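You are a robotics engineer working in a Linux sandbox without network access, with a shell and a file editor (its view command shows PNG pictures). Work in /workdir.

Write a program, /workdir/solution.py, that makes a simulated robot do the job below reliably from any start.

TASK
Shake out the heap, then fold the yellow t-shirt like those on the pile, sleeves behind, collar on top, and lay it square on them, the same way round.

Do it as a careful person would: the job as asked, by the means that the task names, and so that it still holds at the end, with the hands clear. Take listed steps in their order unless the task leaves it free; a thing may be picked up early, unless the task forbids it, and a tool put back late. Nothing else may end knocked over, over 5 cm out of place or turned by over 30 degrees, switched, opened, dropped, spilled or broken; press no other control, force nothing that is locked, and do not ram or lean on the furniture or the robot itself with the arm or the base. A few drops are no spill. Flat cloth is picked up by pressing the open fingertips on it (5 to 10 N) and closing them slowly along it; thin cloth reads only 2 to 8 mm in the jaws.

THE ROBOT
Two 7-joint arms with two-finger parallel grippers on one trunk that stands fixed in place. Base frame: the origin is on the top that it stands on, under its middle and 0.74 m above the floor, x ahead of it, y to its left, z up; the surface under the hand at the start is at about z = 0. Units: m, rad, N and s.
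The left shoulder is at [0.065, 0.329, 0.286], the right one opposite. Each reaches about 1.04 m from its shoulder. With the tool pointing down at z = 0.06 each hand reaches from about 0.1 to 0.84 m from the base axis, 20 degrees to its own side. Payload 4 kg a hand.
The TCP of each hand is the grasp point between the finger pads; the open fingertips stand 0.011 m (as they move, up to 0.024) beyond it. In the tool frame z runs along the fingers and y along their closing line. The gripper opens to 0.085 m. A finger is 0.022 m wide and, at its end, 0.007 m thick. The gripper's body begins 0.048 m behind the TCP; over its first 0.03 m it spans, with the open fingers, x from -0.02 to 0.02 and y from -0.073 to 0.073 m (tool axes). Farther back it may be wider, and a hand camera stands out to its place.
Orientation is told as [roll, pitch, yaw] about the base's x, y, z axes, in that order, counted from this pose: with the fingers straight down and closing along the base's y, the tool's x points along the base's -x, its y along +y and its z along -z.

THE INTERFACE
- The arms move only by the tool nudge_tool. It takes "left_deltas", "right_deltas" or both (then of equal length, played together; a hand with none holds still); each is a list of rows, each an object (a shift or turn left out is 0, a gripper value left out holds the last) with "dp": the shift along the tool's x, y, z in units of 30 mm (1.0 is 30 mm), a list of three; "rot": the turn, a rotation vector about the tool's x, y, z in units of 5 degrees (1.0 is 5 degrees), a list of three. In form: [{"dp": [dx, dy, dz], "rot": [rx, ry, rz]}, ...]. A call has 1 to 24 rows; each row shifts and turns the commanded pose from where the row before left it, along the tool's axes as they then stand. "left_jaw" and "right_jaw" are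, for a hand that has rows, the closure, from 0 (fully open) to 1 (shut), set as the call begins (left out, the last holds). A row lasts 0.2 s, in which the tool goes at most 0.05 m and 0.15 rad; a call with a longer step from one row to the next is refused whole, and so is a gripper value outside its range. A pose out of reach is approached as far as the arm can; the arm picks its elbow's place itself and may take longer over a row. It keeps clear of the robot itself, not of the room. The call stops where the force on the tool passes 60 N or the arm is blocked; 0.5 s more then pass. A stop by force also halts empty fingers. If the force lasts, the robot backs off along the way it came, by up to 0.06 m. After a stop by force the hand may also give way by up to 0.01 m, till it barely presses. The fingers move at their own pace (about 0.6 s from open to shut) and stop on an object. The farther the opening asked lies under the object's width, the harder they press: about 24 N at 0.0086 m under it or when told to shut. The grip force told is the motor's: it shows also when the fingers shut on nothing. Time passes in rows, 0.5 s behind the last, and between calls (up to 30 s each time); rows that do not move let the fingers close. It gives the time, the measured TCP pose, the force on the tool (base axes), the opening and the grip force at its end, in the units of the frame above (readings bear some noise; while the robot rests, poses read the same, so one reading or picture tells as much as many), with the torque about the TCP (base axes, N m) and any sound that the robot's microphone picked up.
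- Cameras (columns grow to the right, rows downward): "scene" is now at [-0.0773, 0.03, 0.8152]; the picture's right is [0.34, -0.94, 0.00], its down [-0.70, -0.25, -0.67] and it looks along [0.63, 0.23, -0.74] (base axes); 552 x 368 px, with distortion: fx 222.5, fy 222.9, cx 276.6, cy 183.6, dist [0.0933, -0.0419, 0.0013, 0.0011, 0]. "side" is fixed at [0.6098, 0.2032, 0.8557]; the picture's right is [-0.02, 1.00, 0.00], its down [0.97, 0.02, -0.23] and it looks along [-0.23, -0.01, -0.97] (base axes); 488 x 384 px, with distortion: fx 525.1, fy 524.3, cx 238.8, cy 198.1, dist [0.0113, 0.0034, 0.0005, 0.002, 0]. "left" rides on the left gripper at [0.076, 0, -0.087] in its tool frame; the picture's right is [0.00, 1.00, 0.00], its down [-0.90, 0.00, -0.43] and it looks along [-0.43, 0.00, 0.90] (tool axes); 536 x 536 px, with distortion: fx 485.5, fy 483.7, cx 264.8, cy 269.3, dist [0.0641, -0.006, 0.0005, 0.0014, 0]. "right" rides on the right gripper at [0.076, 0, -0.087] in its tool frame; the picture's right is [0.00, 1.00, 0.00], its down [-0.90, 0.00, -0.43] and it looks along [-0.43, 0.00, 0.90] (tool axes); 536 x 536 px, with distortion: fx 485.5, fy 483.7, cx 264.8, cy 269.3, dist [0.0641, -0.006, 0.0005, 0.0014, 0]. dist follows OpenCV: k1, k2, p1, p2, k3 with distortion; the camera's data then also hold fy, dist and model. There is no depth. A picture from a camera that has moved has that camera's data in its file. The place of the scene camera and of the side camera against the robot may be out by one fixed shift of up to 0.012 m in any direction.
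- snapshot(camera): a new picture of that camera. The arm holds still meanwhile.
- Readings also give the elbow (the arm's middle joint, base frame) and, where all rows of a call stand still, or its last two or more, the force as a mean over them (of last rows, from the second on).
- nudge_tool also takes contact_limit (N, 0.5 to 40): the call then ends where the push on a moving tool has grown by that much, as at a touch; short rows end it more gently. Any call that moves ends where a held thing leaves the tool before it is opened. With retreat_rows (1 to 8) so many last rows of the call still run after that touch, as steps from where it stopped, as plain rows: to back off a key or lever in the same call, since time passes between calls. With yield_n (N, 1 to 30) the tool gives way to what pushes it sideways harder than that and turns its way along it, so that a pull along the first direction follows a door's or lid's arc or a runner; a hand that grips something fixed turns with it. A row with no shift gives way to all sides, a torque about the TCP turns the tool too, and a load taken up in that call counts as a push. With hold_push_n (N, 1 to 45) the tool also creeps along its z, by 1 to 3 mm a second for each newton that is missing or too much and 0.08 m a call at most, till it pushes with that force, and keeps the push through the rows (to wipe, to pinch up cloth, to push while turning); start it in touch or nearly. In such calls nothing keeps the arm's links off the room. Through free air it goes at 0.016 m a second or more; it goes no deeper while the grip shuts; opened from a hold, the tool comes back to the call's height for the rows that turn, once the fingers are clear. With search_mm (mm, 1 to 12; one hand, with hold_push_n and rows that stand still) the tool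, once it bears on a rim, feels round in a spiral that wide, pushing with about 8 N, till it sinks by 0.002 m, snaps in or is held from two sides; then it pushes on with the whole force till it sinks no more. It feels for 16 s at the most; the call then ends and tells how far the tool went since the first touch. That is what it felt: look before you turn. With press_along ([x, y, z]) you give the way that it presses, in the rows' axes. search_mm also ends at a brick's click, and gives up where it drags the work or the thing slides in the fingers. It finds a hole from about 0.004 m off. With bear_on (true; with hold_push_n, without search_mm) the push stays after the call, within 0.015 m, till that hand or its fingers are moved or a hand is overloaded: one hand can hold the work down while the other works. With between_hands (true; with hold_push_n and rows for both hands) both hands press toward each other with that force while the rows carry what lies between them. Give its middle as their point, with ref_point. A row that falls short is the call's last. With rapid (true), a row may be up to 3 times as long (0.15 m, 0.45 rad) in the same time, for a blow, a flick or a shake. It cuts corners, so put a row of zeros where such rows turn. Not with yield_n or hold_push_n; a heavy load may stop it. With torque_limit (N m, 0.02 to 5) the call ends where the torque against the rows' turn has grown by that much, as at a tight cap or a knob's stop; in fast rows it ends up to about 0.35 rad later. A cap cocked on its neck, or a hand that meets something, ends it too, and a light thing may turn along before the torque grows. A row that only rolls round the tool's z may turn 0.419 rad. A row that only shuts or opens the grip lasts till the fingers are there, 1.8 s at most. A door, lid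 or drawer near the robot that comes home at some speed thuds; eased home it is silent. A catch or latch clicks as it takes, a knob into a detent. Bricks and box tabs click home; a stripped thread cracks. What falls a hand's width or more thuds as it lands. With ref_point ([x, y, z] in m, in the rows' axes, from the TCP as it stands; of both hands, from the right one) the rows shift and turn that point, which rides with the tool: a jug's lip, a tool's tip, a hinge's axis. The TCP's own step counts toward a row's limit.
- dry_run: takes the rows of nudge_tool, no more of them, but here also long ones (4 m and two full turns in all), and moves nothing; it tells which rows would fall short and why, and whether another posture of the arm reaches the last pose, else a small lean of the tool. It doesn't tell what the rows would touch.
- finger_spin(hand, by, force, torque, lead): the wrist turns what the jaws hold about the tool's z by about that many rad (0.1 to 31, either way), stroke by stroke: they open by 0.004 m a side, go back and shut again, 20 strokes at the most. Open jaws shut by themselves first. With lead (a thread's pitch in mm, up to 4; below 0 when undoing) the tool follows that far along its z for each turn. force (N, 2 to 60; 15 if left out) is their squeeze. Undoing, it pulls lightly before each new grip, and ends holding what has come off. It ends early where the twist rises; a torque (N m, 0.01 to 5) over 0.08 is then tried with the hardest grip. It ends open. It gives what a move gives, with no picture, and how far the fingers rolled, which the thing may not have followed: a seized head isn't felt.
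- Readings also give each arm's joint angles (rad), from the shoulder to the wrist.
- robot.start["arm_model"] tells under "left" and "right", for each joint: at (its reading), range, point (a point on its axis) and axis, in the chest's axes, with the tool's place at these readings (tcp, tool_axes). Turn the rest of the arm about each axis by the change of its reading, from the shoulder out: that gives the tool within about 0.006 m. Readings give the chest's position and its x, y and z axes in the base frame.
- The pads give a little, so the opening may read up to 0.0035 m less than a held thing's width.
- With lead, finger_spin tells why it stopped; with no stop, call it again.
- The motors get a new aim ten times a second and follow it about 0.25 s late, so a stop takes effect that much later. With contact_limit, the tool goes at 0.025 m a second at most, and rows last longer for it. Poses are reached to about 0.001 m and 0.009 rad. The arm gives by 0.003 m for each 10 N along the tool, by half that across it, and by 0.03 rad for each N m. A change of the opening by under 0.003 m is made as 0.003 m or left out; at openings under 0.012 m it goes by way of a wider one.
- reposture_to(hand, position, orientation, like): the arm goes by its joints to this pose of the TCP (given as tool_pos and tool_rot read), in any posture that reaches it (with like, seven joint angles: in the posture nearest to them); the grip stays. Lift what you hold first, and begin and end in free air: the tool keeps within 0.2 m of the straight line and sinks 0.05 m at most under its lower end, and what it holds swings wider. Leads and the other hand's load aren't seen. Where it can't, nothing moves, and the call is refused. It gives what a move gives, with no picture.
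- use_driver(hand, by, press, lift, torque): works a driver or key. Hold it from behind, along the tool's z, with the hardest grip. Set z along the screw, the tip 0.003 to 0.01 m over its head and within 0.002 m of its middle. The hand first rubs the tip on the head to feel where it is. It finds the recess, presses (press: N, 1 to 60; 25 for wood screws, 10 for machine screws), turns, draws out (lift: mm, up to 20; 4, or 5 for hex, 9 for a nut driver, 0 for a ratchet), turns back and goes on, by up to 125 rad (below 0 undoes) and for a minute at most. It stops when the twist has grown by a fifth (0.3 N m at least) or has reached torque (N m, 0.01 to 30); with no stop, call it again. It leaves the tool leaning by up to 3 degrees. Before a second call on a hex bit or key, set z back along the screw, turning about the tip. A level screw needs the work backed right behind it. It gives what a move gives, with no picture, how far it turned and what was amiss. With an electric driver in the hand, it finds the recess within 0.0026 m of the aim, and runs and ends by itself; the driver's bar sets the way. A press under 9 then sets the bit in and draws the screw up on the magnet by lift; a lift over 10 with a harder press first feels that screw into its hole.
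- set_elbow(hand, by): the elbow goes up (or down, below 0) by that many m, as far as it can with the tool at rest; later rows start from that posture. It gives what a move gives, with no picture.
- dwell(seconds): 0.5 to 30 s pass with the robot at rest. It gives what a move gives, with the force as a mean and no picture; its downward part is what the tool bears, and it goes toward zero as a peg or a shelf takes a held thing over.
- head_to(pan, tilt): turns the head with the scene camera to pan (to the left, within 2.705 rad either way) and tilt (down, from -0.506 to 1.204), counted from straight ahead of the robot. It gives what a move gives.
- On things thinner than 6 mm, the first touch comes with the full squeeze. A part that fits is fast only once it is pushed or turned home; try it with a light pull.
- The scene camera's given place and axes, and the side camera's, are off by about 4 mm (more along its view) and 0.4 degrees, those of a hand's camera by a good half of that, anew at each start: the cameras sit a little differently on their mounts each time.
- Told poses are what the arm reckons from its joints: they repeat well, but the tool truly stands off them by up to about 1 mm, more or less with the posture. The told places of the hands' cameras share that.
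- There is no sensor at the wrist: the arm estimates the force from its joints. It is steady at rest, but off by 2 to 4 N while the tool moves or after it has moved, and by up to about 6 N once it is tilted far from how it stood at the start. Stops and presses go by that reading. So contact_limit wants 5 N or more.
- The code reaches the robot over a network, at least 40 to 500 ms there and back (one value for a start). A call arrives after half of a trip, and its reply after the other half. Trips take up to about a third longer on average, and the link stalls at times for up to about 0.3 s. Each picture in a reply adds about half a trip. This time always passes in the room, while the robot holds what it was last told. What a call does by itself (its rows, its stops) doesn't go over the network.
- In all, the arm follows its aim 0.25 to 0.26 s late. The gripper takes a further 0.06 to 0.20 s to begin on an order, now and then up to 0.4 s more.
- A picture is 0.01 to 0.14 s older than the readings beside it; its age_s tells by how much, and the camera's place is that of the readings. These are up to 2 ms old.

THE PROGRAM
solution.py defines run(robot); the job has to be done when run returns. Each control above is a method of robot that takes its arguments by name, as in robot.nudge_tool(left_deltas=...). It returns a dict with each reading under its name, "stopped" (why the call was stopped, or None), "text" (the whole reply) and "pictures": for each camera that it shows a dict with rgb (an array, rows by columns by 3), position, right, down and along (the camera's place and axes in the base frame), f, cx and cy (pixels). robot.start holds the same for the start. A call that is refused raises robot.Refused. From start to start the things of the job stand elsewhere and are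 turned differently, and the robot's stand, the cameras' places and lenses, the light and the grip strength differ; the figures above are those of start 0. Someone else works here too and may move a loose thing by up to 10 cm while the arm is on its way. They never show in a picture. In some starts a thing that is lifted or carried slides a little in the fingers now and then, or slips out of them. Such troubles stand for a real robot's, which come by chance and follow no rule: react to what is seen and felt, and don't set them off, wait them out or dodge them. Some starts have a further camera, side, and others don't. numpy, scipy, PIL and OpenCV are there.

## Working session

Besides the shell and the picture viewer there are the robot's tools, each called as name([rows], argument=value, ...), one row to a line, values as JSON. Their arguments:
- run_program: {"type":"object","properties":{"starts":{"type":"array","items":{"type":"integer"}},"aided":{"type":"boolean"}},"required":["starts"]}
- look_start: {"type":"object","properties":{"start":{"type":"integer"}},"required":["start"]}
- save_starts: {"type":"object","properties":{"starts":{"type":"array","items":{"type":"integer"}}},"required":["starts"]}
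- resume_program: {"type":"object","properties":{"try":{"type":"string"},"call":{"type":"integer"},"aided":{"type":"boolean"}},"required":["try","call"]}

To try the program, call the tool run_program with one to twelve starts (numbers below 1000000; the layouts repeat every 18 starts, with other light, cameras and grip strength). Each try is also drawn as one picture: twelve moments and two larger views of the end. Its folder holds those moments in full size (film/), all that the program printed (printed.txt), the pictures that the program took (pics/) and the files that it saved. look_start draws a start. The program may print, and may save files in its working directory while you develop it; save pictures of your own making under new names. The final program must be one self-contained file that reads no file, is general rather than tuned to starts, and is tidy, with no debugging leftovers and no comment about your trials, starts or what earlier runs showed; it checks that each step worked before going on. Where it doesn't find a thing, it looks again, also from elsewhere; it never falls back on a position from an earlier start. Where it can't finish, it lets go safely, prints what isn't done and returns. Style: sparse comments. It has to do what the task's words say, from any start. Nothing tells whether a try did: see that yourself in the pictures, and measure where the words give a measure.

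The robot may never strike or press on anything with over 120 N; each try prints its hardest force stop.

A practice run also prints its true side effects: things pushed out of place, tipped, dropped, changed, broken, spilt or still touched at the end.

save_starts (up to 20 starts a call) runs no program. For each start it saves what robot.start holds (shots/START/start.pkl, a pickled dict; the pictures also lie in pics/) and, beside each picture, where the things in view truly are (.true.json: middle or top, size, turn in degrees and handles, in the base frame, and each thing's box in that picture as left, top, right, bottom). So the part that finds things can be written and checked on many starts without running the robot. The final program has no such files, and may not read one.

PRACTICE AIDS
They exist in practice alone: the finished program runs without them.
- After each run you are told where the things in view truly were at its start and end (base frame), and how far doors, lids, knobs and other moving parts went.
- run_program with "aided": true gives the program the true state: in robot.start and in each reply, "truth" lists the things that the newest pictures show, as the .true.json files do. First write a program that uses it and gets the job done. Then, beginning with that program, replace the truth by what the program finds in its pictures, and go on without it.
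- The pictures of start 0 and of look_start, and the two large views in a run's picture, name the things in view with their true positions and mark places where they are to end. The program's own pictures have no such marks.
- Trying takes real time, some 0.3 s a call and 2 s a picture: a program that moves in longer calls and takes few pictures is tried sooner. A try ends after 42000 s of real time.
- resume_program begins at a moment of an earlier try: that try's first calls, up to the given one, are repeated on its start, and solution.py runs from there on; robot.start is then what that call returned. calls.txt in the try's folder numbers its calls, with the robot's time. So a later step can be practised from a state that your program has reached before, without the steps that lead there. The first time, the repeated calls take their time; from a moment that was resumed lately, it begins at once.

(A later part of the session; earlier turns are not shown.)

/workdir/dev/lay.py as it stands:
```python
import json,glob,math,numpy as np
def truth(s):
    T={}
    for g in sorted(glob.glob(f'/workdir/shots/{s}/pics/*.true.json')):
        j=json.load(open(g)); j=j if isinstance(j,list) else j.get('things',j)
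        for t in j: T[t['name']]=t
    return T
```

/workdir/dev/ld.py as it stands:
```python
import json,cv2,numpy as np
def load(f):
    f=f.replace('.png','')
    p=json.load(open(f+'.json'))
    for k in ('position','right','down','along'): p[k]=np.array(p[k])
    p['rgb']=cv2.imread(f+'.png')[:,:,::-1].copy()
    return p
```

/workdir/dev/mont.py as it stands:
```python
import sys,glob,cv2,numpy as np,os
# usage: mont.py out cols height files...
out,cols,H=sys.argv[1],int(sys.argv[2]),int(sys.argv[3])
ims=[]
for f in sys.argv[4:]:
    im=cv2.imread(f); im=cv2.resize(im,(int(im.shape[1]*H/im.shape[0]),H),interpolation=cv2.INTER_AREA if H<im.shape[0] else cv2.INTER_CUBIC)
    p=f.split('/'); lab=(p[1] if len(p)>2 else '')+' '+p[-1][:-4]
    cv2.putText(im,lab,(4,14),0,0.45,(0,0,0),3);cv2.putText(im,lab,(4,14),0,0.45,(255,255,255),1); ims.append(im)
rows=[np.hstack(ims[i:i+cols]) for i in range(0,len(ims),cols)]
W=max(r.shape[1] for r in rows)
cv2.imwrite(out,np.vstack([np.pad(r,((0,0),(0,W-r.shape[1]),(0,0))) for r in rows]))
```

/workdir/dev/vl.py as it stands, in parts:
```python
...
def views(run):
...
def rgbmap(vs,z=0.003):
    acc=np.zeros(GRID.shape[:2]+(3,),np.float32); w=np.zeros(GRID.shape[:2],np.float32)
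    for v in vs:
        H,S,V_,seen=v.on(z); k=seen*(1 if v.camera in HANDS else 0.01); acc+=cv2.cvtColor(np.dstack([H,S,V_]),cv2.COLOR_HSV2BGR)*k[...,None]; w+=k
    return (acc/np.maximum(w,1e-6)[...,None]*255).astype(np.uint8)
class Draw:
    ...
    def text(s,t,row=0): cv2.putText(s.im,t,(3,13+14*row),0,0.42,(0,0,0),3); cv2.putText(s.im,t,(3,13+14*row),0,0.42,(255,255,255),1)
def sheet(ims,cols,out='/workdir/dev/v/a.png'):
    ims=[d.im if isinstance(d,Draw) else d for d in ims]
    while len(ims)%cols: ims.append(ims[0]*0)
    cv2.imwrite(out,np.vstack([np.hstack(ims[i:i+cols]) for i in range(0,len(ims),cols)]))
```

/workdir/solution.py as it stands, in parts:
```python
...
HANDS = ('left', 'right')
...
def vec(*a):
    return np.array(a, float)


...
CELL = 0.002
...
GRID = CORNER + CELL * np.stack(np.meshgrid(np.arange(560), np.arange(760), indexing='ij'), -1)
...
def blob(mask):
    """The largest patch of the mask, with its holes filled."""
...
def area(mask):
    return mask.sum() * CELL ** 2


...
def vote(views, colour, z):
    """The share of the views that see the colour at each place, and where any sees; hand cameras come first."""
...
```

run_program(starts=[28,46,64,82,47,65,83,43,61,101,100,119], aided=true)

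```text
start 28: the program ran to its end; ended at 158 s after 80 calls; force stops 0; side effects: none; picture: runs/008_start28/film.png
truly, at the start (base frame, m): yellow t-shirt middle [0.595, 0.055, 0.032], its own corners (two of the hem, then the upper outer ends) [[0.517, 0.068, 0.001], [0.589, 0.06, 0.001], [0.622, -0.052, 0.001], [0.558, 0.143, 0.001]], the middle of its top edge [0.672, 0.015, 0.005], 21% lying open; folded blue t-shirt middle [0.337, -0.235, 0.041], turned -72.0 degrees; folded red t-shirt middle [0.341, -0.236, 0.02], turned -73.0 degrees; purple towel middle [0.598, 0.324, 0.016], its own corners [[0.53, 0.197, 0.001], [0.693, 0.219, 0.012], [0.653, 0.426, 0.001], [0.509, 0.428, 0.001]], 29% lying open; washing board middle [0.338, -0.237, 0.005], turned -73.0 degrees
truly, at the end (base frame, m): yellow t-shirt middle [0.351, -0.225, 0.06], its own corners (two of the hem, then the upper outer ends) [[0.459, -0.176, 0.06], [0.491, -0.255, 0.006], [0.268, -0.326, 0.059], [0.361, -0.164, 0.06]], the middle of its top edge [0.444, -0.22, 0.061], 33% lying open; folded blue t-shirt middle [0.337, -0.235, 0.041], turned -72.0 degrees; folded red t-shirt middle [0.341, -0.236, 0.02], turned -73.0 degrees; washing board middle [0.338, -0.237, 0.005], turned -73.0 degrees
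truly, parts that move: noodle machine crank turns from 0 (shut) to 360 (open) degrees: 0 at the start, 0 to 0 on the way, 0 at the end

start 46: the program ran to its end; ended at 187 s after 90 calls; force stops 0; side effects: none; picture: runs/008_start46/film.png
truly, at the start (base frame, m): yellow t-shirt middle [0.595, 0.055, 0.032], its own corners (two of the hem, then the upper outer ends) [[0.517, 0.068, 0.001], [0.589, 0.06, 0.001], [0.622, -0.052, 0.001], [0.558, 0.142, 0.001]], the middle of its top edge [0.672, 0.015, 0.005], 21% lying open; folded blue t-shirt middle [0.337, -0.235, 0.041], turned -72.0 degrees; folded red t-shirt middle [0.341, -0.236, 0.02], turned -73.0 degrees; washing board middle [0.338, -0.237, 0.005], turned -73.0 degrees; purple towel middle [0.598, 0.323, 0.016], its own corners [[0.53, 0.197, 0.001], [0.693, 0.219, 0.012], [0.653, 0.426, 0.001], [0.509, 0.428, 0.001]], 29% lying open
truly, at the end (base frame, m): yellow t-shirt middle [0.329, -0.242, 0.066], its own corners (two of the hem, then the upper outer ends) [[0.405, -0.176, 0.069], [0.406, -0.257, 0.071], [0.361, -0.322, 0.07], [0.34, -0.202, 0.064]], the middle of its top edge [0.419, -0.218, 0.055], 26% lying open; folded blue t-shirt middle [0.337, -0.235, 0.041], turned -72.0 degrees; folded red t-shirt middle [0.341, -0.236, 0.02], turned -73.0 degrees; washing board middle [0.338, -0.237, 0.005], turned -73.0 degrees
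truly, parts that move: noodle machine crank turns from 0 (shut) to 360 (open) degrees: 0 at the start, 0 to 0 on the way, 0 at the end

start 64: the program ran to its end; ended at 214 s after 91 calls; force stops 0; side effects: none; picture: runs/008_start64/film.png
truly, at the start (base frame, m): yellow t-shirt middle [0.595, 0.055, 0.032], its own corners (two of the hem, then the upper outer ends) [[0.517, 0.068, 0.001], [0.589, 0.06, 0.001], [0.622, -0.052, 0.001], [0.558, 0.142, 0.001]], the middle of its top edge [0.672, 0.015, 0.005], 21% lying open; purple towel middle [0.598, 0.323, 0.016], its own corners [[0.53, 0.197, 0.001], [0.693, 0.219, 0.012], [0.653, 0.426, 0.001], [0.509, 0.428, 0.001]], 29% lying open; folded blue t-shirt middle [0.337, -0.235, 0.041], turned -72.0 degrees; folded red t-shirt middle [0.341, -0.236, 0.02], turned -73.0 degrees; washing board middle [0.338, -0.237, 0.005], turned -73.0 degrees
truly, at the end (base frame, m): yellow t-shirt middle [0.314, -0.234, 0.066], its own corners (two of the hem, then the upper outer ends) [[0.358, -0.126, 0.034], [0.407, -0.262, 0.062], [0.334, -0.313, 0.068], [0.299, -0.184, 0.074]], the middle of its top edge [0.404, -0.204, 0.059], 27% lying open; folded blue t-shirt middle [0.337, -0.235, 0.041], turned -72.0 degrees; folded red t-shirt middle [0.341, -0.236, 0.02], turned -73.0 degrees; washing board middle [0.338, -0.237, 0.005], turned -73.0 degrees
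truly, parts that move: noodle machine crank turns from 0 (shut) to 360 (open) degrees: 0 at the start, 0 to 0 on the way, 0 at the end

start 82: the program ran to its end; ended at 203 s after 92 calls; force stops 0; side effects: none; picture: runs/008_start82/film.png
truly, at the start (base frame, m): yellow t-shirt middle [0.595, 0.055, 0.032], its own corners (two of the hem, then the upper outer ends) [[0.517, 0.068, 0.001], [0.589, 0.06, 0.001], [0.622, -0.052, 0.001], [0.558, 0.142, 0.001]], the middle of its top edge [0.672, 0.015, 0.005], 21% lying open; folded blue t-shirt middle [0.337, -0.235, 0.041], turned -72.0 degrees; folded red t-shirt middle [0.341, -0.236, 0.02], turned -73.0 degrees; washing board middle [0.338, -0.237, 0.005], turned -73.0 degrees
truly, at the end (base frame, m): yellow t-shirt middle [0.337, -0.231, 0.069], its own corners (two of the hem, then the upper outer ends) [[0.414, -0.17, 0.062], [0.427, -0.244, 0.062], [0.365, -0.301, 0.063], [0.329, -0.196, 0.073]], the middle of its top edge [0.42, -0.207, 0.056], 24% lying open; folded blue t-shirt middle [0.337, -0.235, 0.041], turned -72.0 degrees; folded red t-shirt middle [0.341, -0.236, 0.02], turned -73.0 degrees; washing board middle [0.338, -0.237, 0.005], turned -73.0 degrees
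truly, parts that move: noodle machine crank turns from 0 (shut) to 360 (open) degrees: 0 at the start, 0 to 0 on the way, 0 at the end

start 47: the program ran to its end; ended at 194 s after 83 calls; force stops 0; side effects: none; picture: runs/008_start47/film.png
truly, at the start (base frame, m): yellow t-shirt middle [0.542, 0.046, 0.032], its own corners (two of the hem, then the upper outer ends) [[0.47, 0.012, 0.001], [0.535, 0.046, 0.001], [0.625, -0.028, 0.001], [0.463, 0.097, 0.001]], the middle of its top edge [0.629, 0.055, 0.005], 20% lying open; folded blue t-shirt middle [0.333, -0.255, 0.041], turned -88.0 degrees; folded red t-shirt middle [0.337, -0.258, 0.02], turned -89.0 degrees; purple towel middle [0.598, 0.323, 0.016], its own corners [[0.53, 0.197, 0.001], [0.693, 0.219, 0.012], [0.653, 0.426, 0.001], [0.509, 0.428, 0.001]], 29% lying open; washing board middle [0.333, -0.257, 0.005], turned -88.0 degrees
truly, at the end (base frame, m): yellow t-shirt middle [0.344, -0.23, 0.06], its own corners (two of the hem, then the upper outer ends) [[0.415, -0.086, 0.004], [0.48, -0.268, 0.037], [0.353, -0.32, 0.059], [0.335, -0.208, 0.059]], the middle of its top edge [0.431, -0.26, 0.064], 29% lying open; folded blue t-shirt middle [0.333, -0.255, 0.041], turned -88.0 degrees; folded red t-shirt middle [0.337, -0.258, 0.02], turned -89.0 degrees; washing board middle [0.333, -0.257, 0.005], turned -88.0 degrees
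truly, parts that move: noodle machine crank turns from 0 (shut) to 360 (open) degrees: 0 at the start, 0 to 0 on the way, 0 at the end

start 65: the program ran to its end; ended at 226 s after 91 calls; force stops 0; side effects: none; picture: runs/008_start65/film.png
truly, at the start (base frame, m): yellow t-shirt middle [0.542, 0.046, 0.032], its own corners (two of the hem, then the upper outer ends) [[0.47, 0.012, 0.001], [0.535, 0.046, 0.001], [0.625, -0.028, 0.001], [0.463, 0.097, 0.001]], the middle of its top edge [0.629, 0.055, 0.005], 20% lying open; folded blue t-shirt middle [0.333, -0.255, 0.041], turned -88.0 degrees; folded red t-shirt middle [0.337, -0.258, 0.02], turned -89.0 degrees; washing board middle [0.333, -0.257, 0.005], turned -88.0 degrees; purple towel middle [0.598, 0.323, 0.016], its own corners [[0.53, 0.197, 0.001], [0.693, 0.219, 0.012], [0.653, 0.426, 0.001], [0.509, 0.428, 0.001]], 29% lying open
truly, at the end (base frame, m): yellow t-shirt middle [0.319, -0.253, 0.065], its own corners (two of the hem, then the upper outer ends) [[0.411, -0.22, 0.068], [0.407, -0.293, 0.061], [0.35, -0.324, 0.061], [0.341, -0.244, 0.068]], the middle of its top edge [0.42, -0.26, 0.053], 27% lying open; folded blue t-shirt middle [0.333, -0.255, 0.041], turned -88.0 degrees; folded red t-shirt middle [0.337, -0.258, 0.02], turned -89.0 degrees; washing board middle [0.333, -0.257, 0.005], turned -88.0 degrees
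truly, parts that move: noodle machine crank turns from 0 (shut) to 360 (open) degrees: 0 at the start, 0 to 0 on the way, 0 at the end

start 83: the program ran to its end; ended at 200 s after 91 calls; force stops 0; side effects: none; picture: runs/008_start83/film.png
truly, at the start (base frame, m): yellow t-shirt middle [0.542, 0.046, 0.032], its own corners (two of the hem, then the upper outer ends) [[0.47, 0.012, 0.001], [0.535, 0.046, 0.001], [0.625, -0.028, 0.001], [0.463, 0.097, 0.001]], the middle of its top edge [0.629, 0.056, 0.005], 20% lying open; folded blue t-shirt middle [0.333, -0.255, 0.041], turned -88.0 degrees; folded red t-shirt middle [0.337, -0.258, 0.02], turned -89.0 degrees; washing board middle [0.333, -0.257, 0.005], turned -88.0 degrees; purple towel middle [0.598, 0.324, 0.016], its own corners [[0.53, 0.197, 0.001], [0.693, 0.219, 0.012], [0.653, 0.426, 0.001], [0.509, 0.428, 0.001]], 29% lying open
truly, at the end (base frame, m): yellow t-shirt middle [0.339, -0.244, 0.071], its own corners (two of the hem, then the upper outer ends) [[0.418, -0.182, 0.078], [0.437, -0.284, 0.066], [0.301, -0.317, 0.068], [0.329, -0.168, 0.069]], the middle of its top edge [0.432, -0.246, 0.062], 24% lying open; folded blue t-shirt middle [0.333, -0.255, 0.041], turned -88.0 degrees; folded red t-shirt middle [0.337, -0.258, 0.02], turned -89.0 degrees; washing board middle [0.333, -0.257, 0.005], turned -88.0 degrees
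truly, parts that move: noodle machine crank turns from 0 (shut) to 360 (open) degrees: 0 at the start, 0 to 0 on the way, 0 at the end

start 43: the program ran to its end; ended at 180 s after 77 calls; force stops 0; side effects: ws tee is still touched; picture: runs/008_start43/film.png
truly, at the start (base frame, m): yellow t-shirt middle [0.522, 0.073, 0.032], its own corners (two of the hem, then the upper outer ends) [[0.444, 0.058, 0.001], [0.515, 0.075, 0.001], [0.584, -0.019, 0.001], [0.457, 0.142, 0.001]], the middle of its top edge [0.608, 0.061, 0.005], 21% lying open; folded blue t-shirt middle [0.271, -0.215, 0.041], turned -80.0 degrees; folded red t-shirt middle [0.275, -0.214, 0.02], turned -81.0 degrees; washing board middle [0.272, -0.218, 0.005], turned -80.0 degrees; purple towel middle [0.548, 0.324, 0.016], its own corners [[0.48, 0.197, 0.001], [0.643, 0.219, 0.012], [0.603, 0.426, 0.001], [0.459, 0.428, 0.001]], 29% lying open
truly, at the end (base frame, m): yellow t-shirt middle [0.54, -0.043, 0.27], its own corners (two of the hem, then the upper outer ends) [[0.532, -0.084, 0.099], [0.468, -0.055, 0.024], [0.502, -0.126, 0.204], [0.567, -0.082, 0.386]], the middle of its top edge [0.516, -0.039, 0.44], 13% lying open
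truly, parts that move: noodle machine crank turns from 0 (shut) to 360 (open) degrees: 0 at the start, 0 to 0 on the way, 0 at the end

start 61: the program ran to its end; ended at 221 s after 109 calls; force stops 0; side effects: none; picture: runs/008_start61/film.png
truly, at the start (base frame, m): yellow t-shirt middle [0.522, 0.073, 0.032], its own corners (two of the hem, then the upper outer ends) [[0.444, 0.058, 0.001], [0.515, 0.075, 0.001], [0.584, -0.019, 0.001], [0.457, 0.142, 0.001]], the middle of its top edge [0.608, 0.061, 0.005], 21% lying open; folded blue t-shirt middle [0.271, -0.216, 0.041], turned -80.0 degrees; folded red t-shirt middle [0.275, -0.214, 0.02], turned -81.0 degrees; washing board middle [0.272, -0.218, 0.005], turned -80.0 degrees; purple towel middle [0.548, 0.323, 0.016], its own corners [[0.48, 0.197, 0.001], [0.643, 0.219, 0.012], [0.603, 0.426, 0.001], [0.459, 0.428, 0.001]], 29% lying open
truly, at the end (base frame, m): yellow t-shirt middle [0.268, -0.219, 0.07], its own corners (two of the hem, then the upper outer ends) [[0.33, -0.103, 0.055], [0.372, -0.297, 0.045], [0.278, -0.261, 0.056], [0.251, -0.159, 0.064]], the middle of its top edge [0.354, -0.203, 0.054], 26% lying open; folded blue t-shirt middle [0.271, -0.216, 0.041], turned -80.0 degrees; folded red t-shirt middle [0.275, -0.214, 0.02], turned -81.0 degrees; washing board middle [0.272, -0.218, 0.005], turned -80.0 degrees
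truly, parts that move: noodle machine crank turns from 0 (shut) to 360 (open) degrees: 0 at the start, 0 to 0 on the way, 0 at the end

start 101: the program ran to its end; ended at 232 s after 101 calls; force stops 0; side effects: none; picture: runs/008_start101/film.png
truly, at the start (base frame, m): yellow t-shirt middle [0.542, 0.046, 0.032], its own corners (two of the hem, then the upper outer ends) [[0.47, 0.012, 0.001], [0.535, 0.046, 0.001], [0.625, -0.028, 0.001], [0.463, 0.097, 0.001]], the middle of its top edge [0.629, 0.055, 0.005], 20% lying open; folded blue t-shirt middle [0.333, -0.255, 0.041], turned -88.0 degrees; folded red t-shirt middle [0.337, -0.258, 0.02], turned -89.0 degrees; washing board middle [0.333, -0.257, 0.005], turned -88.0 degrees; purple towel middle [0.598, 0.323, 0.016], its own corners [[0.53, 0.197, 0.001], [0.693, 0.219, 0.012], [0.653, 0.426, 0.001], [0.509, 0.428, 0.001]], 29% lying open
truly, at the end (base frame, m): yellow t-shirt middle [0.336, -0.245, 0.058], its own corners (two of the hem, then the upper outer ends) [[0.431, -0.096, 0.003], [0.466, -0.36, 0.012], [0.329, -0.279, 0.061], [0.311, -0.206, 0.06]], the middle of its top edge [0.435, -0.262, 0.058], 37% lying open; folded blue t-shirt middle [0.333, -0.255, 0.041], turned -88.0 degrees; folded red t-shirt middle [0.337, -0.258, 0.02], turned -89.0 degrees; washing board middle [0.333, -0.257, 0.005], turned -88.0 degrees
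truly, parts that move: noodle machine crank turns from 0 (shut) to 360 (open) degrees: 0 at the start, 0 to 0 on the way, 0 at the end

start 100: the program ran to its end; ended at 239 s after 100 calls; force stops 0; side effects: none; picture: runs/008_start100/film.png
truly, at the start (base frame, m): yellow t-shirt middle [0.595, 0.055, 0.032], its own corners (two of the hem, then the upper outer ends) [[0.517, 0.068, 0.001], [0.589, 0.06, 0.001], [0.622, -0.052, 0.001], [0.558, 0.142, 0.001]], the middle of its top edge [0.672, 0.015, 0.005], 21% lying open; folded blue t-shirt middle [0.337, -0.235, 0.041], turned -72.0 degrees; folded red t-shirt middle [0.341, -0.236, 0.02], turned -73.0 degrees; washing board middle [0.338, -0.237, 0.005], turned -73.0 degrees; purple towel middle [0.598, 0.323, 0.016], its own corners [[0.53, 0.197, 0.001], [0.693, 0.219, 0.012], [0.653, 0.426, 0.001], [0.509, 0.428, 0.001]], 29% lying open
truly, at the end (base frame, m): yellow t-shirt middle [0.345, -0.223, 0.066], its own corners (two of the hem, then the upper outer ends) [[0.445, -0.113, 0.021], [0.495, -0.243, 0.034], [0.344, -0.272, 0.066], [0.315, -0.224, 0.059]], the middle of its top edge [0.425, -0.21, 0.057], 28% lying open; folded blue t-shirt middle [0.337, -0.235, 0.041], turned -72.0 degrees; folded red t-shirt middle [0.341, -0.236, 0.02], turned -73.0 degrees; washing board middle [0.338, -0.237, 0.005], turned -73.0 degrees
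truly, parts that move: noodle machine crank turns from 0 (shut) to 360 (open) degrees: 0 at the start, 0 to 0 on the way, 0 at the end

start 119: the program ran to its end; ended at 226 s after 111 calls; force stops 0; side effects: none; picture: runs/008_start119/film.png
truly, at the start (base frame, m): yellow t-shirt middle [0.542, 0.046, 0.032], its own corners (two of the hem, then the upper outer ends) [[0.47, 0.012, 0.001], [0.535, 0.046, 0.001], [0.625, -0.028, 0.001], [0.463, 0.097, 0.001]], the middle of its top edge [0.629, 0.055, 0.005], 20% lying open; folded blue t-shirt middle [0.333, -0.255, 0.041], turned -88.0 degrees; folded red t-shirt middle [0.337, -0.258, 0.02], turned -89.0 degrees; washing board middle [0.333, -0.257, 0.005], turned -88.0 degrees; purple towel middle [0.598, 0.323, 0.016], its own corners [[0.53, 0.197, 0.001], [0.693, 0.219, 0.012], [0.653, 0.426, 0.001], [0.509, 0.428, 0.001]], 29% lying open
truly, at the end (base frame, m): yellow t-shirt middle [0.31, -0.236, 0.064], its own corners (two of the hem, then the upper outer ends) [[0.393, -0.209, 0.069], [0.389, -0.297, 0.063], [0.32, -0.278, 0.065], [0.262, -0.153, 0.049]], the middle of its top edge [0.407, -0.24, 0.056], 29% lying open; folded blue t-shirt middle [0.324, -0.254, 0.041], turned -85.0 degrees; folded red t-shirt middle [0.328, -0.256, 0.02], turned -86.0 degrees; washing board middle [0.324, -0.257, 0.005], turned -86.0 degrees
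truly, parts that move: noodle machine crank turns from 0 (shut) to 360 (open) degrees: 0 at the start, 0 to 0 on the way, 0 at the end
```

```bash
cd /workdir; ls runs | tail -12; ls runs/008_start82/pics; grep -v "^      [lr] " runs/008_start82/log.txt | cut -c1-200
```

```text
008_start100
008_start101
008_start119
008_start28
008_start43
008_start46
008_start47
008_start61
008_start64
008_start65
008_start82
008_start83
000_left.json
000_left.png
000_right.json
000_right.png
000_scene.json
000_scene.png
000_side.json
000_side.png
002_left.json
002_left.png
003_right.json
003_right.png
004_scene.json
004_scene.png
008_left.json
008_left.png
009_right.json
009_right.png
013_left.json
013_left.png
014_right.json
014_right.png
017_left.json
017_left.png
018_right.json
018_right.png
033_left.json
033_left.png
034_right.json
034_right.png
037_left.json
037_left.png
038_right.json
038_right.png
051_left.json
051_left.png
052_right.json
052_right.png
054_right.json
054_right.png
055_left.json
055_left.png
068_left.json
068_left.png
069_right.json
069_right.png
072_right.json
072_right.png
073_left.json
073_left.png
083_left.json
083_left.png
084_right.json
084_right.png
086_left.json
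086_left.png
087_right.json
087_right.png
096_left.json
096_left.png
097_right.json
097_right.png
099_left.json
099_left.png
100_right.json
100_right.png
106_scene.json
106_scene.png
108_scene.json
108_scene.png
113_left.json
113_left.png
114_right.json
114_right.png
1 [3.6|13] nudge survey/look/travel 11
   truth [0.595, 0.055, 0.032] [[0.517, 0.068, 0.001], [0.589, 0.06, 0.001], [0.622, -0.052, 0.001], [0.558, 0.142, 0.001]] [0.672, 0.015, 0.005] 0.21 0.111
2 snap left
3 snap right
4 snap scene
5 [8.9|36] nudge see_pile/look/travel 12
6 [12.8|48] repos see_pile/look/raise_elbows 0
7 snap left
8 snap right
# pile [ 0.33505242 -0.23574748] [0.95079638 0.30981647] 0.054232638888888886 0.2147945937736511 0.18208327151641088
9 [17.4|68] nudge spread/see_cloth/look/travel 5
10 [20.7|79] repos spread/see_cloth/look/raise_elbows 0
11 snap left
12 snap right
13 [25.7|102] nudge spread/shake_out/lay/pinch/travel 4
14 snap left
15 snap right
16 [28.6|174] nudge spread/shake_out/lay/pinch 5
17 [30.3|246] nudge spread/shake_out/lay/pinch 5
18 [35.9|542] nudge spread/shake_out/lay/pinch 1
19 [41.2|753] nudge spread/shake_out/lay 19
20 [43.9|847] nudge spread/shake_out/lay 6
21 [48.2|1010] nudge spread/shake_out/lay 17
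22 [50.2|1064] nudge spread/shake_out/lay/let_go 6
23 [53.0|1081] nudge spread/shake_out/see_cloth/look/travel 5
24 [56.1|1090] repos spread/shake_out/see_cloth/look/raise_elbows 0
25 [59.3|1101] repos spread/shake_out/see_cloth/look/raise_elbows 0
   truth [0.248, 0.353, 0.006] [[0.405, 0.537, 0.01], [0.448, 0.223, 0.003], [0.168, 0.117, 0.009], [0.176, 0.543, 0.008]] [0.292, 0.327, 0.012] 0.66 0.033
26 snap left
27 snap right
28 [64.4|1121] nudge spread/lay_from_hem/lay/pinch/travel 6
29 snap left
30 snap right
31 [66.4|1146] nudge spread/lay_from_hem/lay/pinch 4
32 [68.0|1195] nudge spread/lay_from_hem/lay/pinch 5
33 [73.6|1396] nudge spread/lay_from_hem/lay/pinch 1
34 [79.1|1575] nudge spread/lay_from_hem/lay 20
35 [82.2|1662] nudge spread/lay_from_hem/lay 6
36 [88.2|1845] nudge spread/lay_from_hem/lay 23
37 [90.7|1879] nudge spread/lay_from_hem/lay/let_go 6
38 [94.4|1889] nudge spread/lay_from_hem/see_cloth/look/travel 6
   truth [0.414, 0.064, 0.005] [[0.674, 0.135, 0.006], [0.552, -0.155, 0.001], [0.267, -0.054, 0.001], [0.397, 0.252, 0.001]] [0.23, 0.137, 0.002] 0.93 0.032
39 snap left
40 snap right
# flat
41 [98.2|1904] nudge retry/<lambda>/fold_side/pinch/travel 6
42 snap right
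43 snap left
44 [100.4|1929] nudge retry/<lambda>/fold_side/pinch 4
45 [102.0|1974] nudge retry/<lambda>/fold_side/pinch 5
46 [107.6|2195] nudge retry/<lambda>/fold_side/pinch 1
47 [111.6|2353] nudge retry/<lambda>/fold_side/fold_over 13
48 [114.2|2401] nudge retry/<lambda>/fold_side/fold_over/let_go 6
49 [116.9|2411] nudge refit/see_cloth/look/travel 5
50 [120.4|2421] repos refit/see_cloth/look/raise_elbows 0
51 [124.0|2430] repos refit/see_cloth/look/raise_elbows 0
   truth [0.406, 0.039, 0.007] [[0.646, 0.025, 0.026], [0.555, -0.157, 0.002], [0.267, -0.054, 0.001], [0.339, 0.138, 0.017]] [0.232, 0.138, 0.002] 0.73 0.042
52 snap left
53 snap right
# frame [ 0.623 -0.024] -22.8 moved [0.195 0.001] 
#  sides [88 91 91 90 90 89 87 87 86 86] [161 160 159 161 163 162 197 194 198 164] 
#  ends [ 2  1 -2 -4  2] [422 428 421 433 413]
54 [127.8|2443] nudge retry/<lambda>/fold_side/pinch/travel 5
55 snap right
56 snap left
57 [130.5|2481] nudge retry/<lambda>/fold_side/pinch 4
58 [132.1|2525] nudge retry/<lambda>/fold_side/pinch 5
59 [134.2|2587] nudge retry/<lambda>/fold_side/pinch 1
60 [137.3|2702] nudge retry/<lambda>/fold_side/fold_over 12
61 [139.3|2756] nudge retry/<lambda>/fold_side/fold_over/let_go 6
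62 [141.7|2772] nudge refit/see_cloth/look/travel 5
63 [148.6|2790] repos refit/see_cloth/look/raise_elbows 0
   truth [0.415, 0.062, 0.008] [[0.646, 0.025, 0.026], [0.601, -0.071, 0.018], [0.301, 0.063, 0.024], [0.339, 0.141, 0.012]] [0.232, 0.138, 0.002] 0.54 0.042
64 snap left
65 snap right
# frame [ 0.623 -0.03 ] -23.4 moved [ 0.198 -0.003] 
#  sides [94 94 95 95 94 93 91 89 89 87] [94 98 98 94 92 90 88 87 89 87] 
#  ends [-4 -2 -2 -2  0] [422 431 424 435 416]
66 [151.3|2800] nudge retry/cross/shoulders/pinch/travel 5
67 snap left
68 snap right
69 [153.3|2819] nudge retry/cross/shoulders/pinch 4
70 [154.9|2868] nudge retry/cross/shoulders/pinch 5
71 [160.6|3115] nudge retry/cross/shoulders/pinch 1
72 [165.2|3294] nudge retry/cross/fold_over 18
73 [167.0|3356] nudge retry/cross/fold_over/let_go 6
74 [170.0|3378] nudge see_cloth/look/travel 5
   truth [0.532, 0.013, 0.013] [[0.647, 0.017, 0.019], [0.602, -0.071, 0.012], [0.502, -0.044, 0.009], [0.562, 0.041, 0.017]] [0.626, -0.036, 0.004] 0.28 0.037
75 snap left
76 snap right
# packet -0.018999999999999947 0.20000000000000023 [-0.011 -0.006]
77 [173.3|3391] nudge t2/pinch/travel 5
78 snap left
79 snap right
80 [176.1|3428] nudge t2/pinch 4
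81 [177.7|3472] nudge t2/pinch 5
82 [183.3|3792] nudge t2/pinch 1
83 [189.4|4053] nudge t2 23
   truth [0.201, -0.276, 0.204] [[0.24, -0.213, 0.256], [0.264, -0.306, 0.245], [0.219, -0.338, 0.212], [0.193, -0.238, 0.21]] [0.26, -0.263, 0.235] 0.13 0.293
84 snap scene
85 [192.8|4177] nudge t2 13
   truth [0.337, -0.231, 0.068] [[0.411, -0.16, 0.06], [0.428, -0.247, 0.059], [0.365, -0.301, 0.061], [0.329, -0.196, 0.072]] [0.422, -0.206, 0.055] 0.23 0.101
86 snap scene
87 [194.9|4224] nudge t2/let_go 6
88 [197.5|4231] nudge look/travel 5
89 [200.8|4239] repos look/raise_elbows 0
90 [202.9|4244] repos look/raise_elbows 0
   truth [0.337, -0.231, 0.069] [[0.414, -0.17, 0.062], [0.427, -0.244, 0.062], [0.365, -0.301, 0.063], [0.329, -0.196, 0.073]] [0.42, -0.207, 0.056] 0.24 0.103
91 snap left
92 snap right
```

```bash
cd /workdir/dev; for d in ../runs/008*; do echo $d $(stat -c %y $d/log.txt | cut -c12-19) $(stat -c %y $d/film.png | cut -c12-19) $(grep -o "|[0-9]*\]" $d/log.txt | tail -1); done; stat -c %y ../solution.py
cat > seq.py <<'E'
# python3 seq.py RUN starts... : one row of top views per start
from vl import *
def looks(run):
    vs=[v for v in views(run) if v.camera in HANDS and 'look' in v.tag]
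    return [vs[i:i+2] for i in range(0,len(vs)-1,2)]
def middle(L,z):
    m=blob(vote(L,yellow,z)[0]>0.5); return GRID[m].mean(0) if m.any() else vec(0.4,0)
if __name__=='__main__':
    rows=[]; first=int(os.environ.get('FIRST',3)); px=int(os.environ.get('PX',200))
    for S in sys.argv[2:]:
        Ls=looks(f'../runs/{sys.argv[1]}_start{S}')[first:]; row=[]
        for i,L in enumerate(Ls):
            c=middle(L,0.005); A=area(vote(L,yellow,0.005)[0]>0.5); half=0.3 if A>0.1 else 0.26 if A>0.065 else 0.18
            d=Draw(rgbmap(L[-1:] if i==len(Ls)-1 else L,0.06 if i==len(Ls)-1 else 0.005),c,half,(px+.5)*CELL/2/half); d.text(f'{S} #{L[0].n}'); row.append(d.im[:px,:px])
        rows.append(row)
    n=max(map(len,rows)); sheet([im for r in rows for im in r+[r[0]*0]*(n-len(r))],n)
E
PX=220 python3 seq.py 008 28 46 64 82 47 65 83
```

```text
../runs/008_start100 05:45:12 00:00:00 |4533]
../runs/008_start101 05:39:43 00:00:00 |4149]
../runs/008_start119 05:44:12 00:00:00 |4469]
../runs/008_start28 05:22:00 00:00:00 |3138]
../runs/008_start43 05:27:03 00:00:00 |3433]
../runs/008_start46 05:36:41 00:00:00 |3965]
../runs/008_start47 05:31:09 00:00:00 |3684]
../runs/008_start61 05:39:05 00:00:00 |4114]
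../runs/008_start64 05:40:42 00:00:00 |4256]
../runs/008_start65 05:40:56 00:00:00 |4218]
../runs/008_start82 05:41:22 00:00:00 |4244]
../runs/008_start83 05:37:55 00:00:00 |4038]
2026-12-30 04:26:15.562010241 +0000
```

View /workdir/dev/v/a.png

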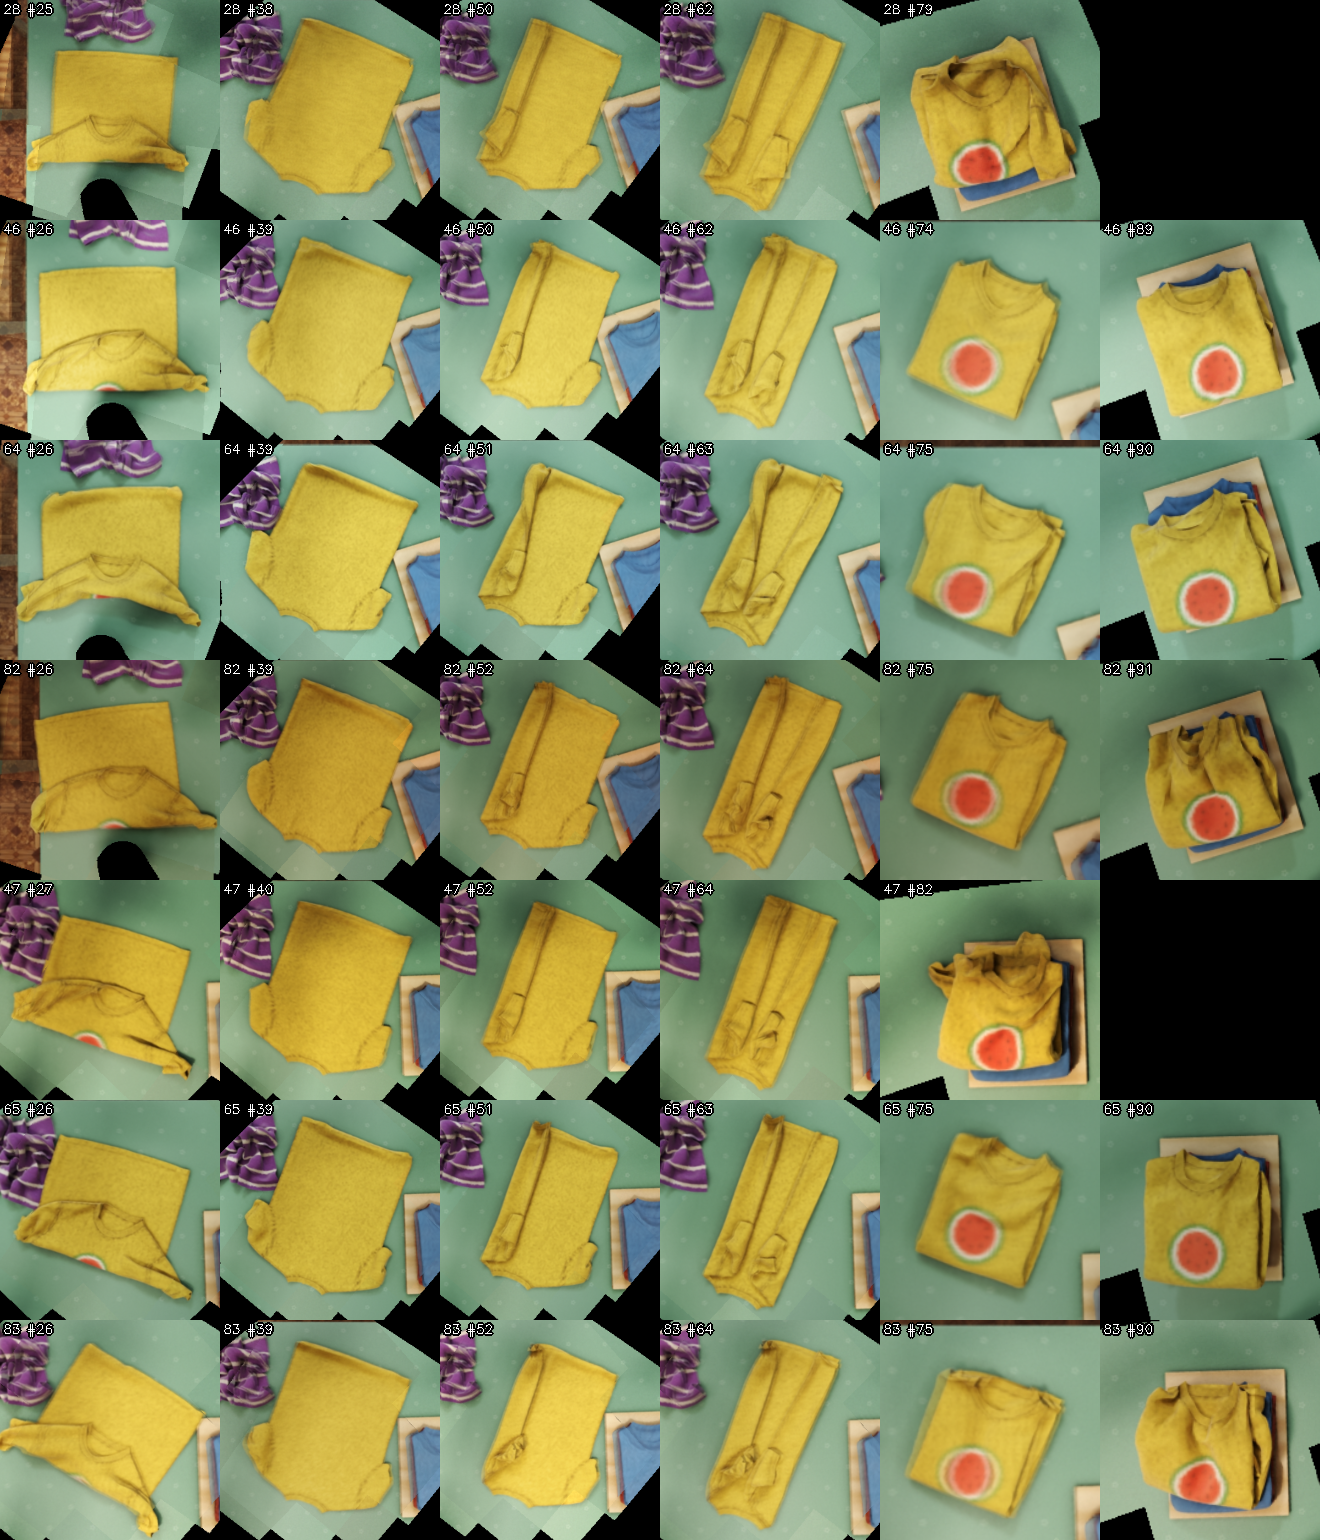

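```bash
cd /workdir/dev; PX=170 python3 seq.py 008 43 61 101 100 119; cp v/a.png v/b.png; grep -v "^      [lr] " ../runs/008_start43/log.txt | tail -12 | cut -c1-250;  tail -8 ../runs/008_start43/log.txt | cut -c1-200; python3 mont.py v/c.png 3 440 $(for s in 46 65 119; do ls ../runs/008_start$s/pics/*left.png | tail -1; done) $(for s in 46 65 119; do ls ../runs/008_start$s/pics/*right.png | tail -1; done)
```

```text
68 [161.2|2710] nudge retry/t1/shoulders/pinch 4
69 [162.9|2759] nudge retry/t1/shoulders/pinch 5
70 [168.8|3027] nudge retry/t1/shoulders/pinch 1
71 [173.1|3208] nudge retry/t1 13
72 [175.5|3287] nudge retry/t1 12 left hand out of reach, approached as far as the arm can: row 4 (row 4: joint 1 at its end (1 is at the shoulder); short by 0.007 m and 0.0 rad)
73 [176.5|3320] nudge retry/t1 8 left hand out of reach, approached as far as the arm can: row 1 (row 1: joint 1 at its end (1 is at the shoulder); short by 0.027 m and 0.07 rad)
74 [177.5|3354] nudge retry/t1 8 left hand out of reach, approached as far as the arm can: row 1 (row 1: joint 1 at its end (1 is at the shoulder); short by 0.019 m and 0.052 rad)
75 [178.5|3390] nudge retry/t1 7 left hand out of reach, approached as far as the arm can: row 1 (row 1: joint 1 at its end (1 is at the shoulder); short by 0.026 m and 0.07 rad)
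76 [179.9|3433] nudge retry/t1 7 left hand out of reach, approached as far as the arm can: row 1 (row 1: joint 1 at its end (1 is at the shoulder); short by 0.018 m and 0.035 rad) stopped in row 2 (right hand): the held thing left the tool; the comma
# TROUBLE stopped in row 2 (right hand): the held thing left the tool; the commanded pose is now the measured one
   truth [0.552, -0.001, 0.267] [[0.558, 0.016, 0.092], [0.563, 0.057, 0.022], [0.49, -0.053, 0.188], [0.55, -0.066, 0.375]] [0.514, -0.035, 0.44] 0.12 0.494
77 snap scene
      l [0.5528, 0.0085, 0.5019] [49, 7, -27] F[-2.2, -2.3, 0.7] w0.0039 q[3.06, -0.71, 1.69, 0.71, 0.63, 1.69, 1.42]
      r [0.4755, -0.1612, 0.5026] [-107, 10, 18] F[1.8, 2.8, -2.2] w0.0048 q[-0.33, 0.23, -0.75, 1.09, -0.07, 1.6, 0.89]
76 [179.9|3433] nudge retry/t1 7 left hand out of reach, approached as far as the arm can: row 1 (row 1: joint 1 at its end (1 is at the shoulder); short by 0.018 m and 0.035 rad) stopped in row 2 (ri
      l [0.5416, 0.0021, 0.5029] [52, 8, -26] F[0.5, 1.8, 0.0] w0.0039 q[3.06, -0.69, 1.69, 0.76, 0.62, 1.67, 1.34]
      r [0.4639, -0.1762, 0.5026] [-103, 10, 18] F[0.0, -0.2, -1.0] w0.0 q[-0.41, 0.19, -0.75, 1.14, -0.12, 1.6, 1.01]
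# TROUBLE stopped in row 2 (right hand): the held thing left the tool; the commanded pose is now the measured one
   truth [0.552, -0.001, 0.267] [[0.558, 0.016, 0.092], [0.563, 0.057, 0.022], [0.49, -0.053, 0.188], [0.55, -0.066, 0.375]] [0.514, -0.035, 0.44] 0.12 0.494
77 snap scene
```

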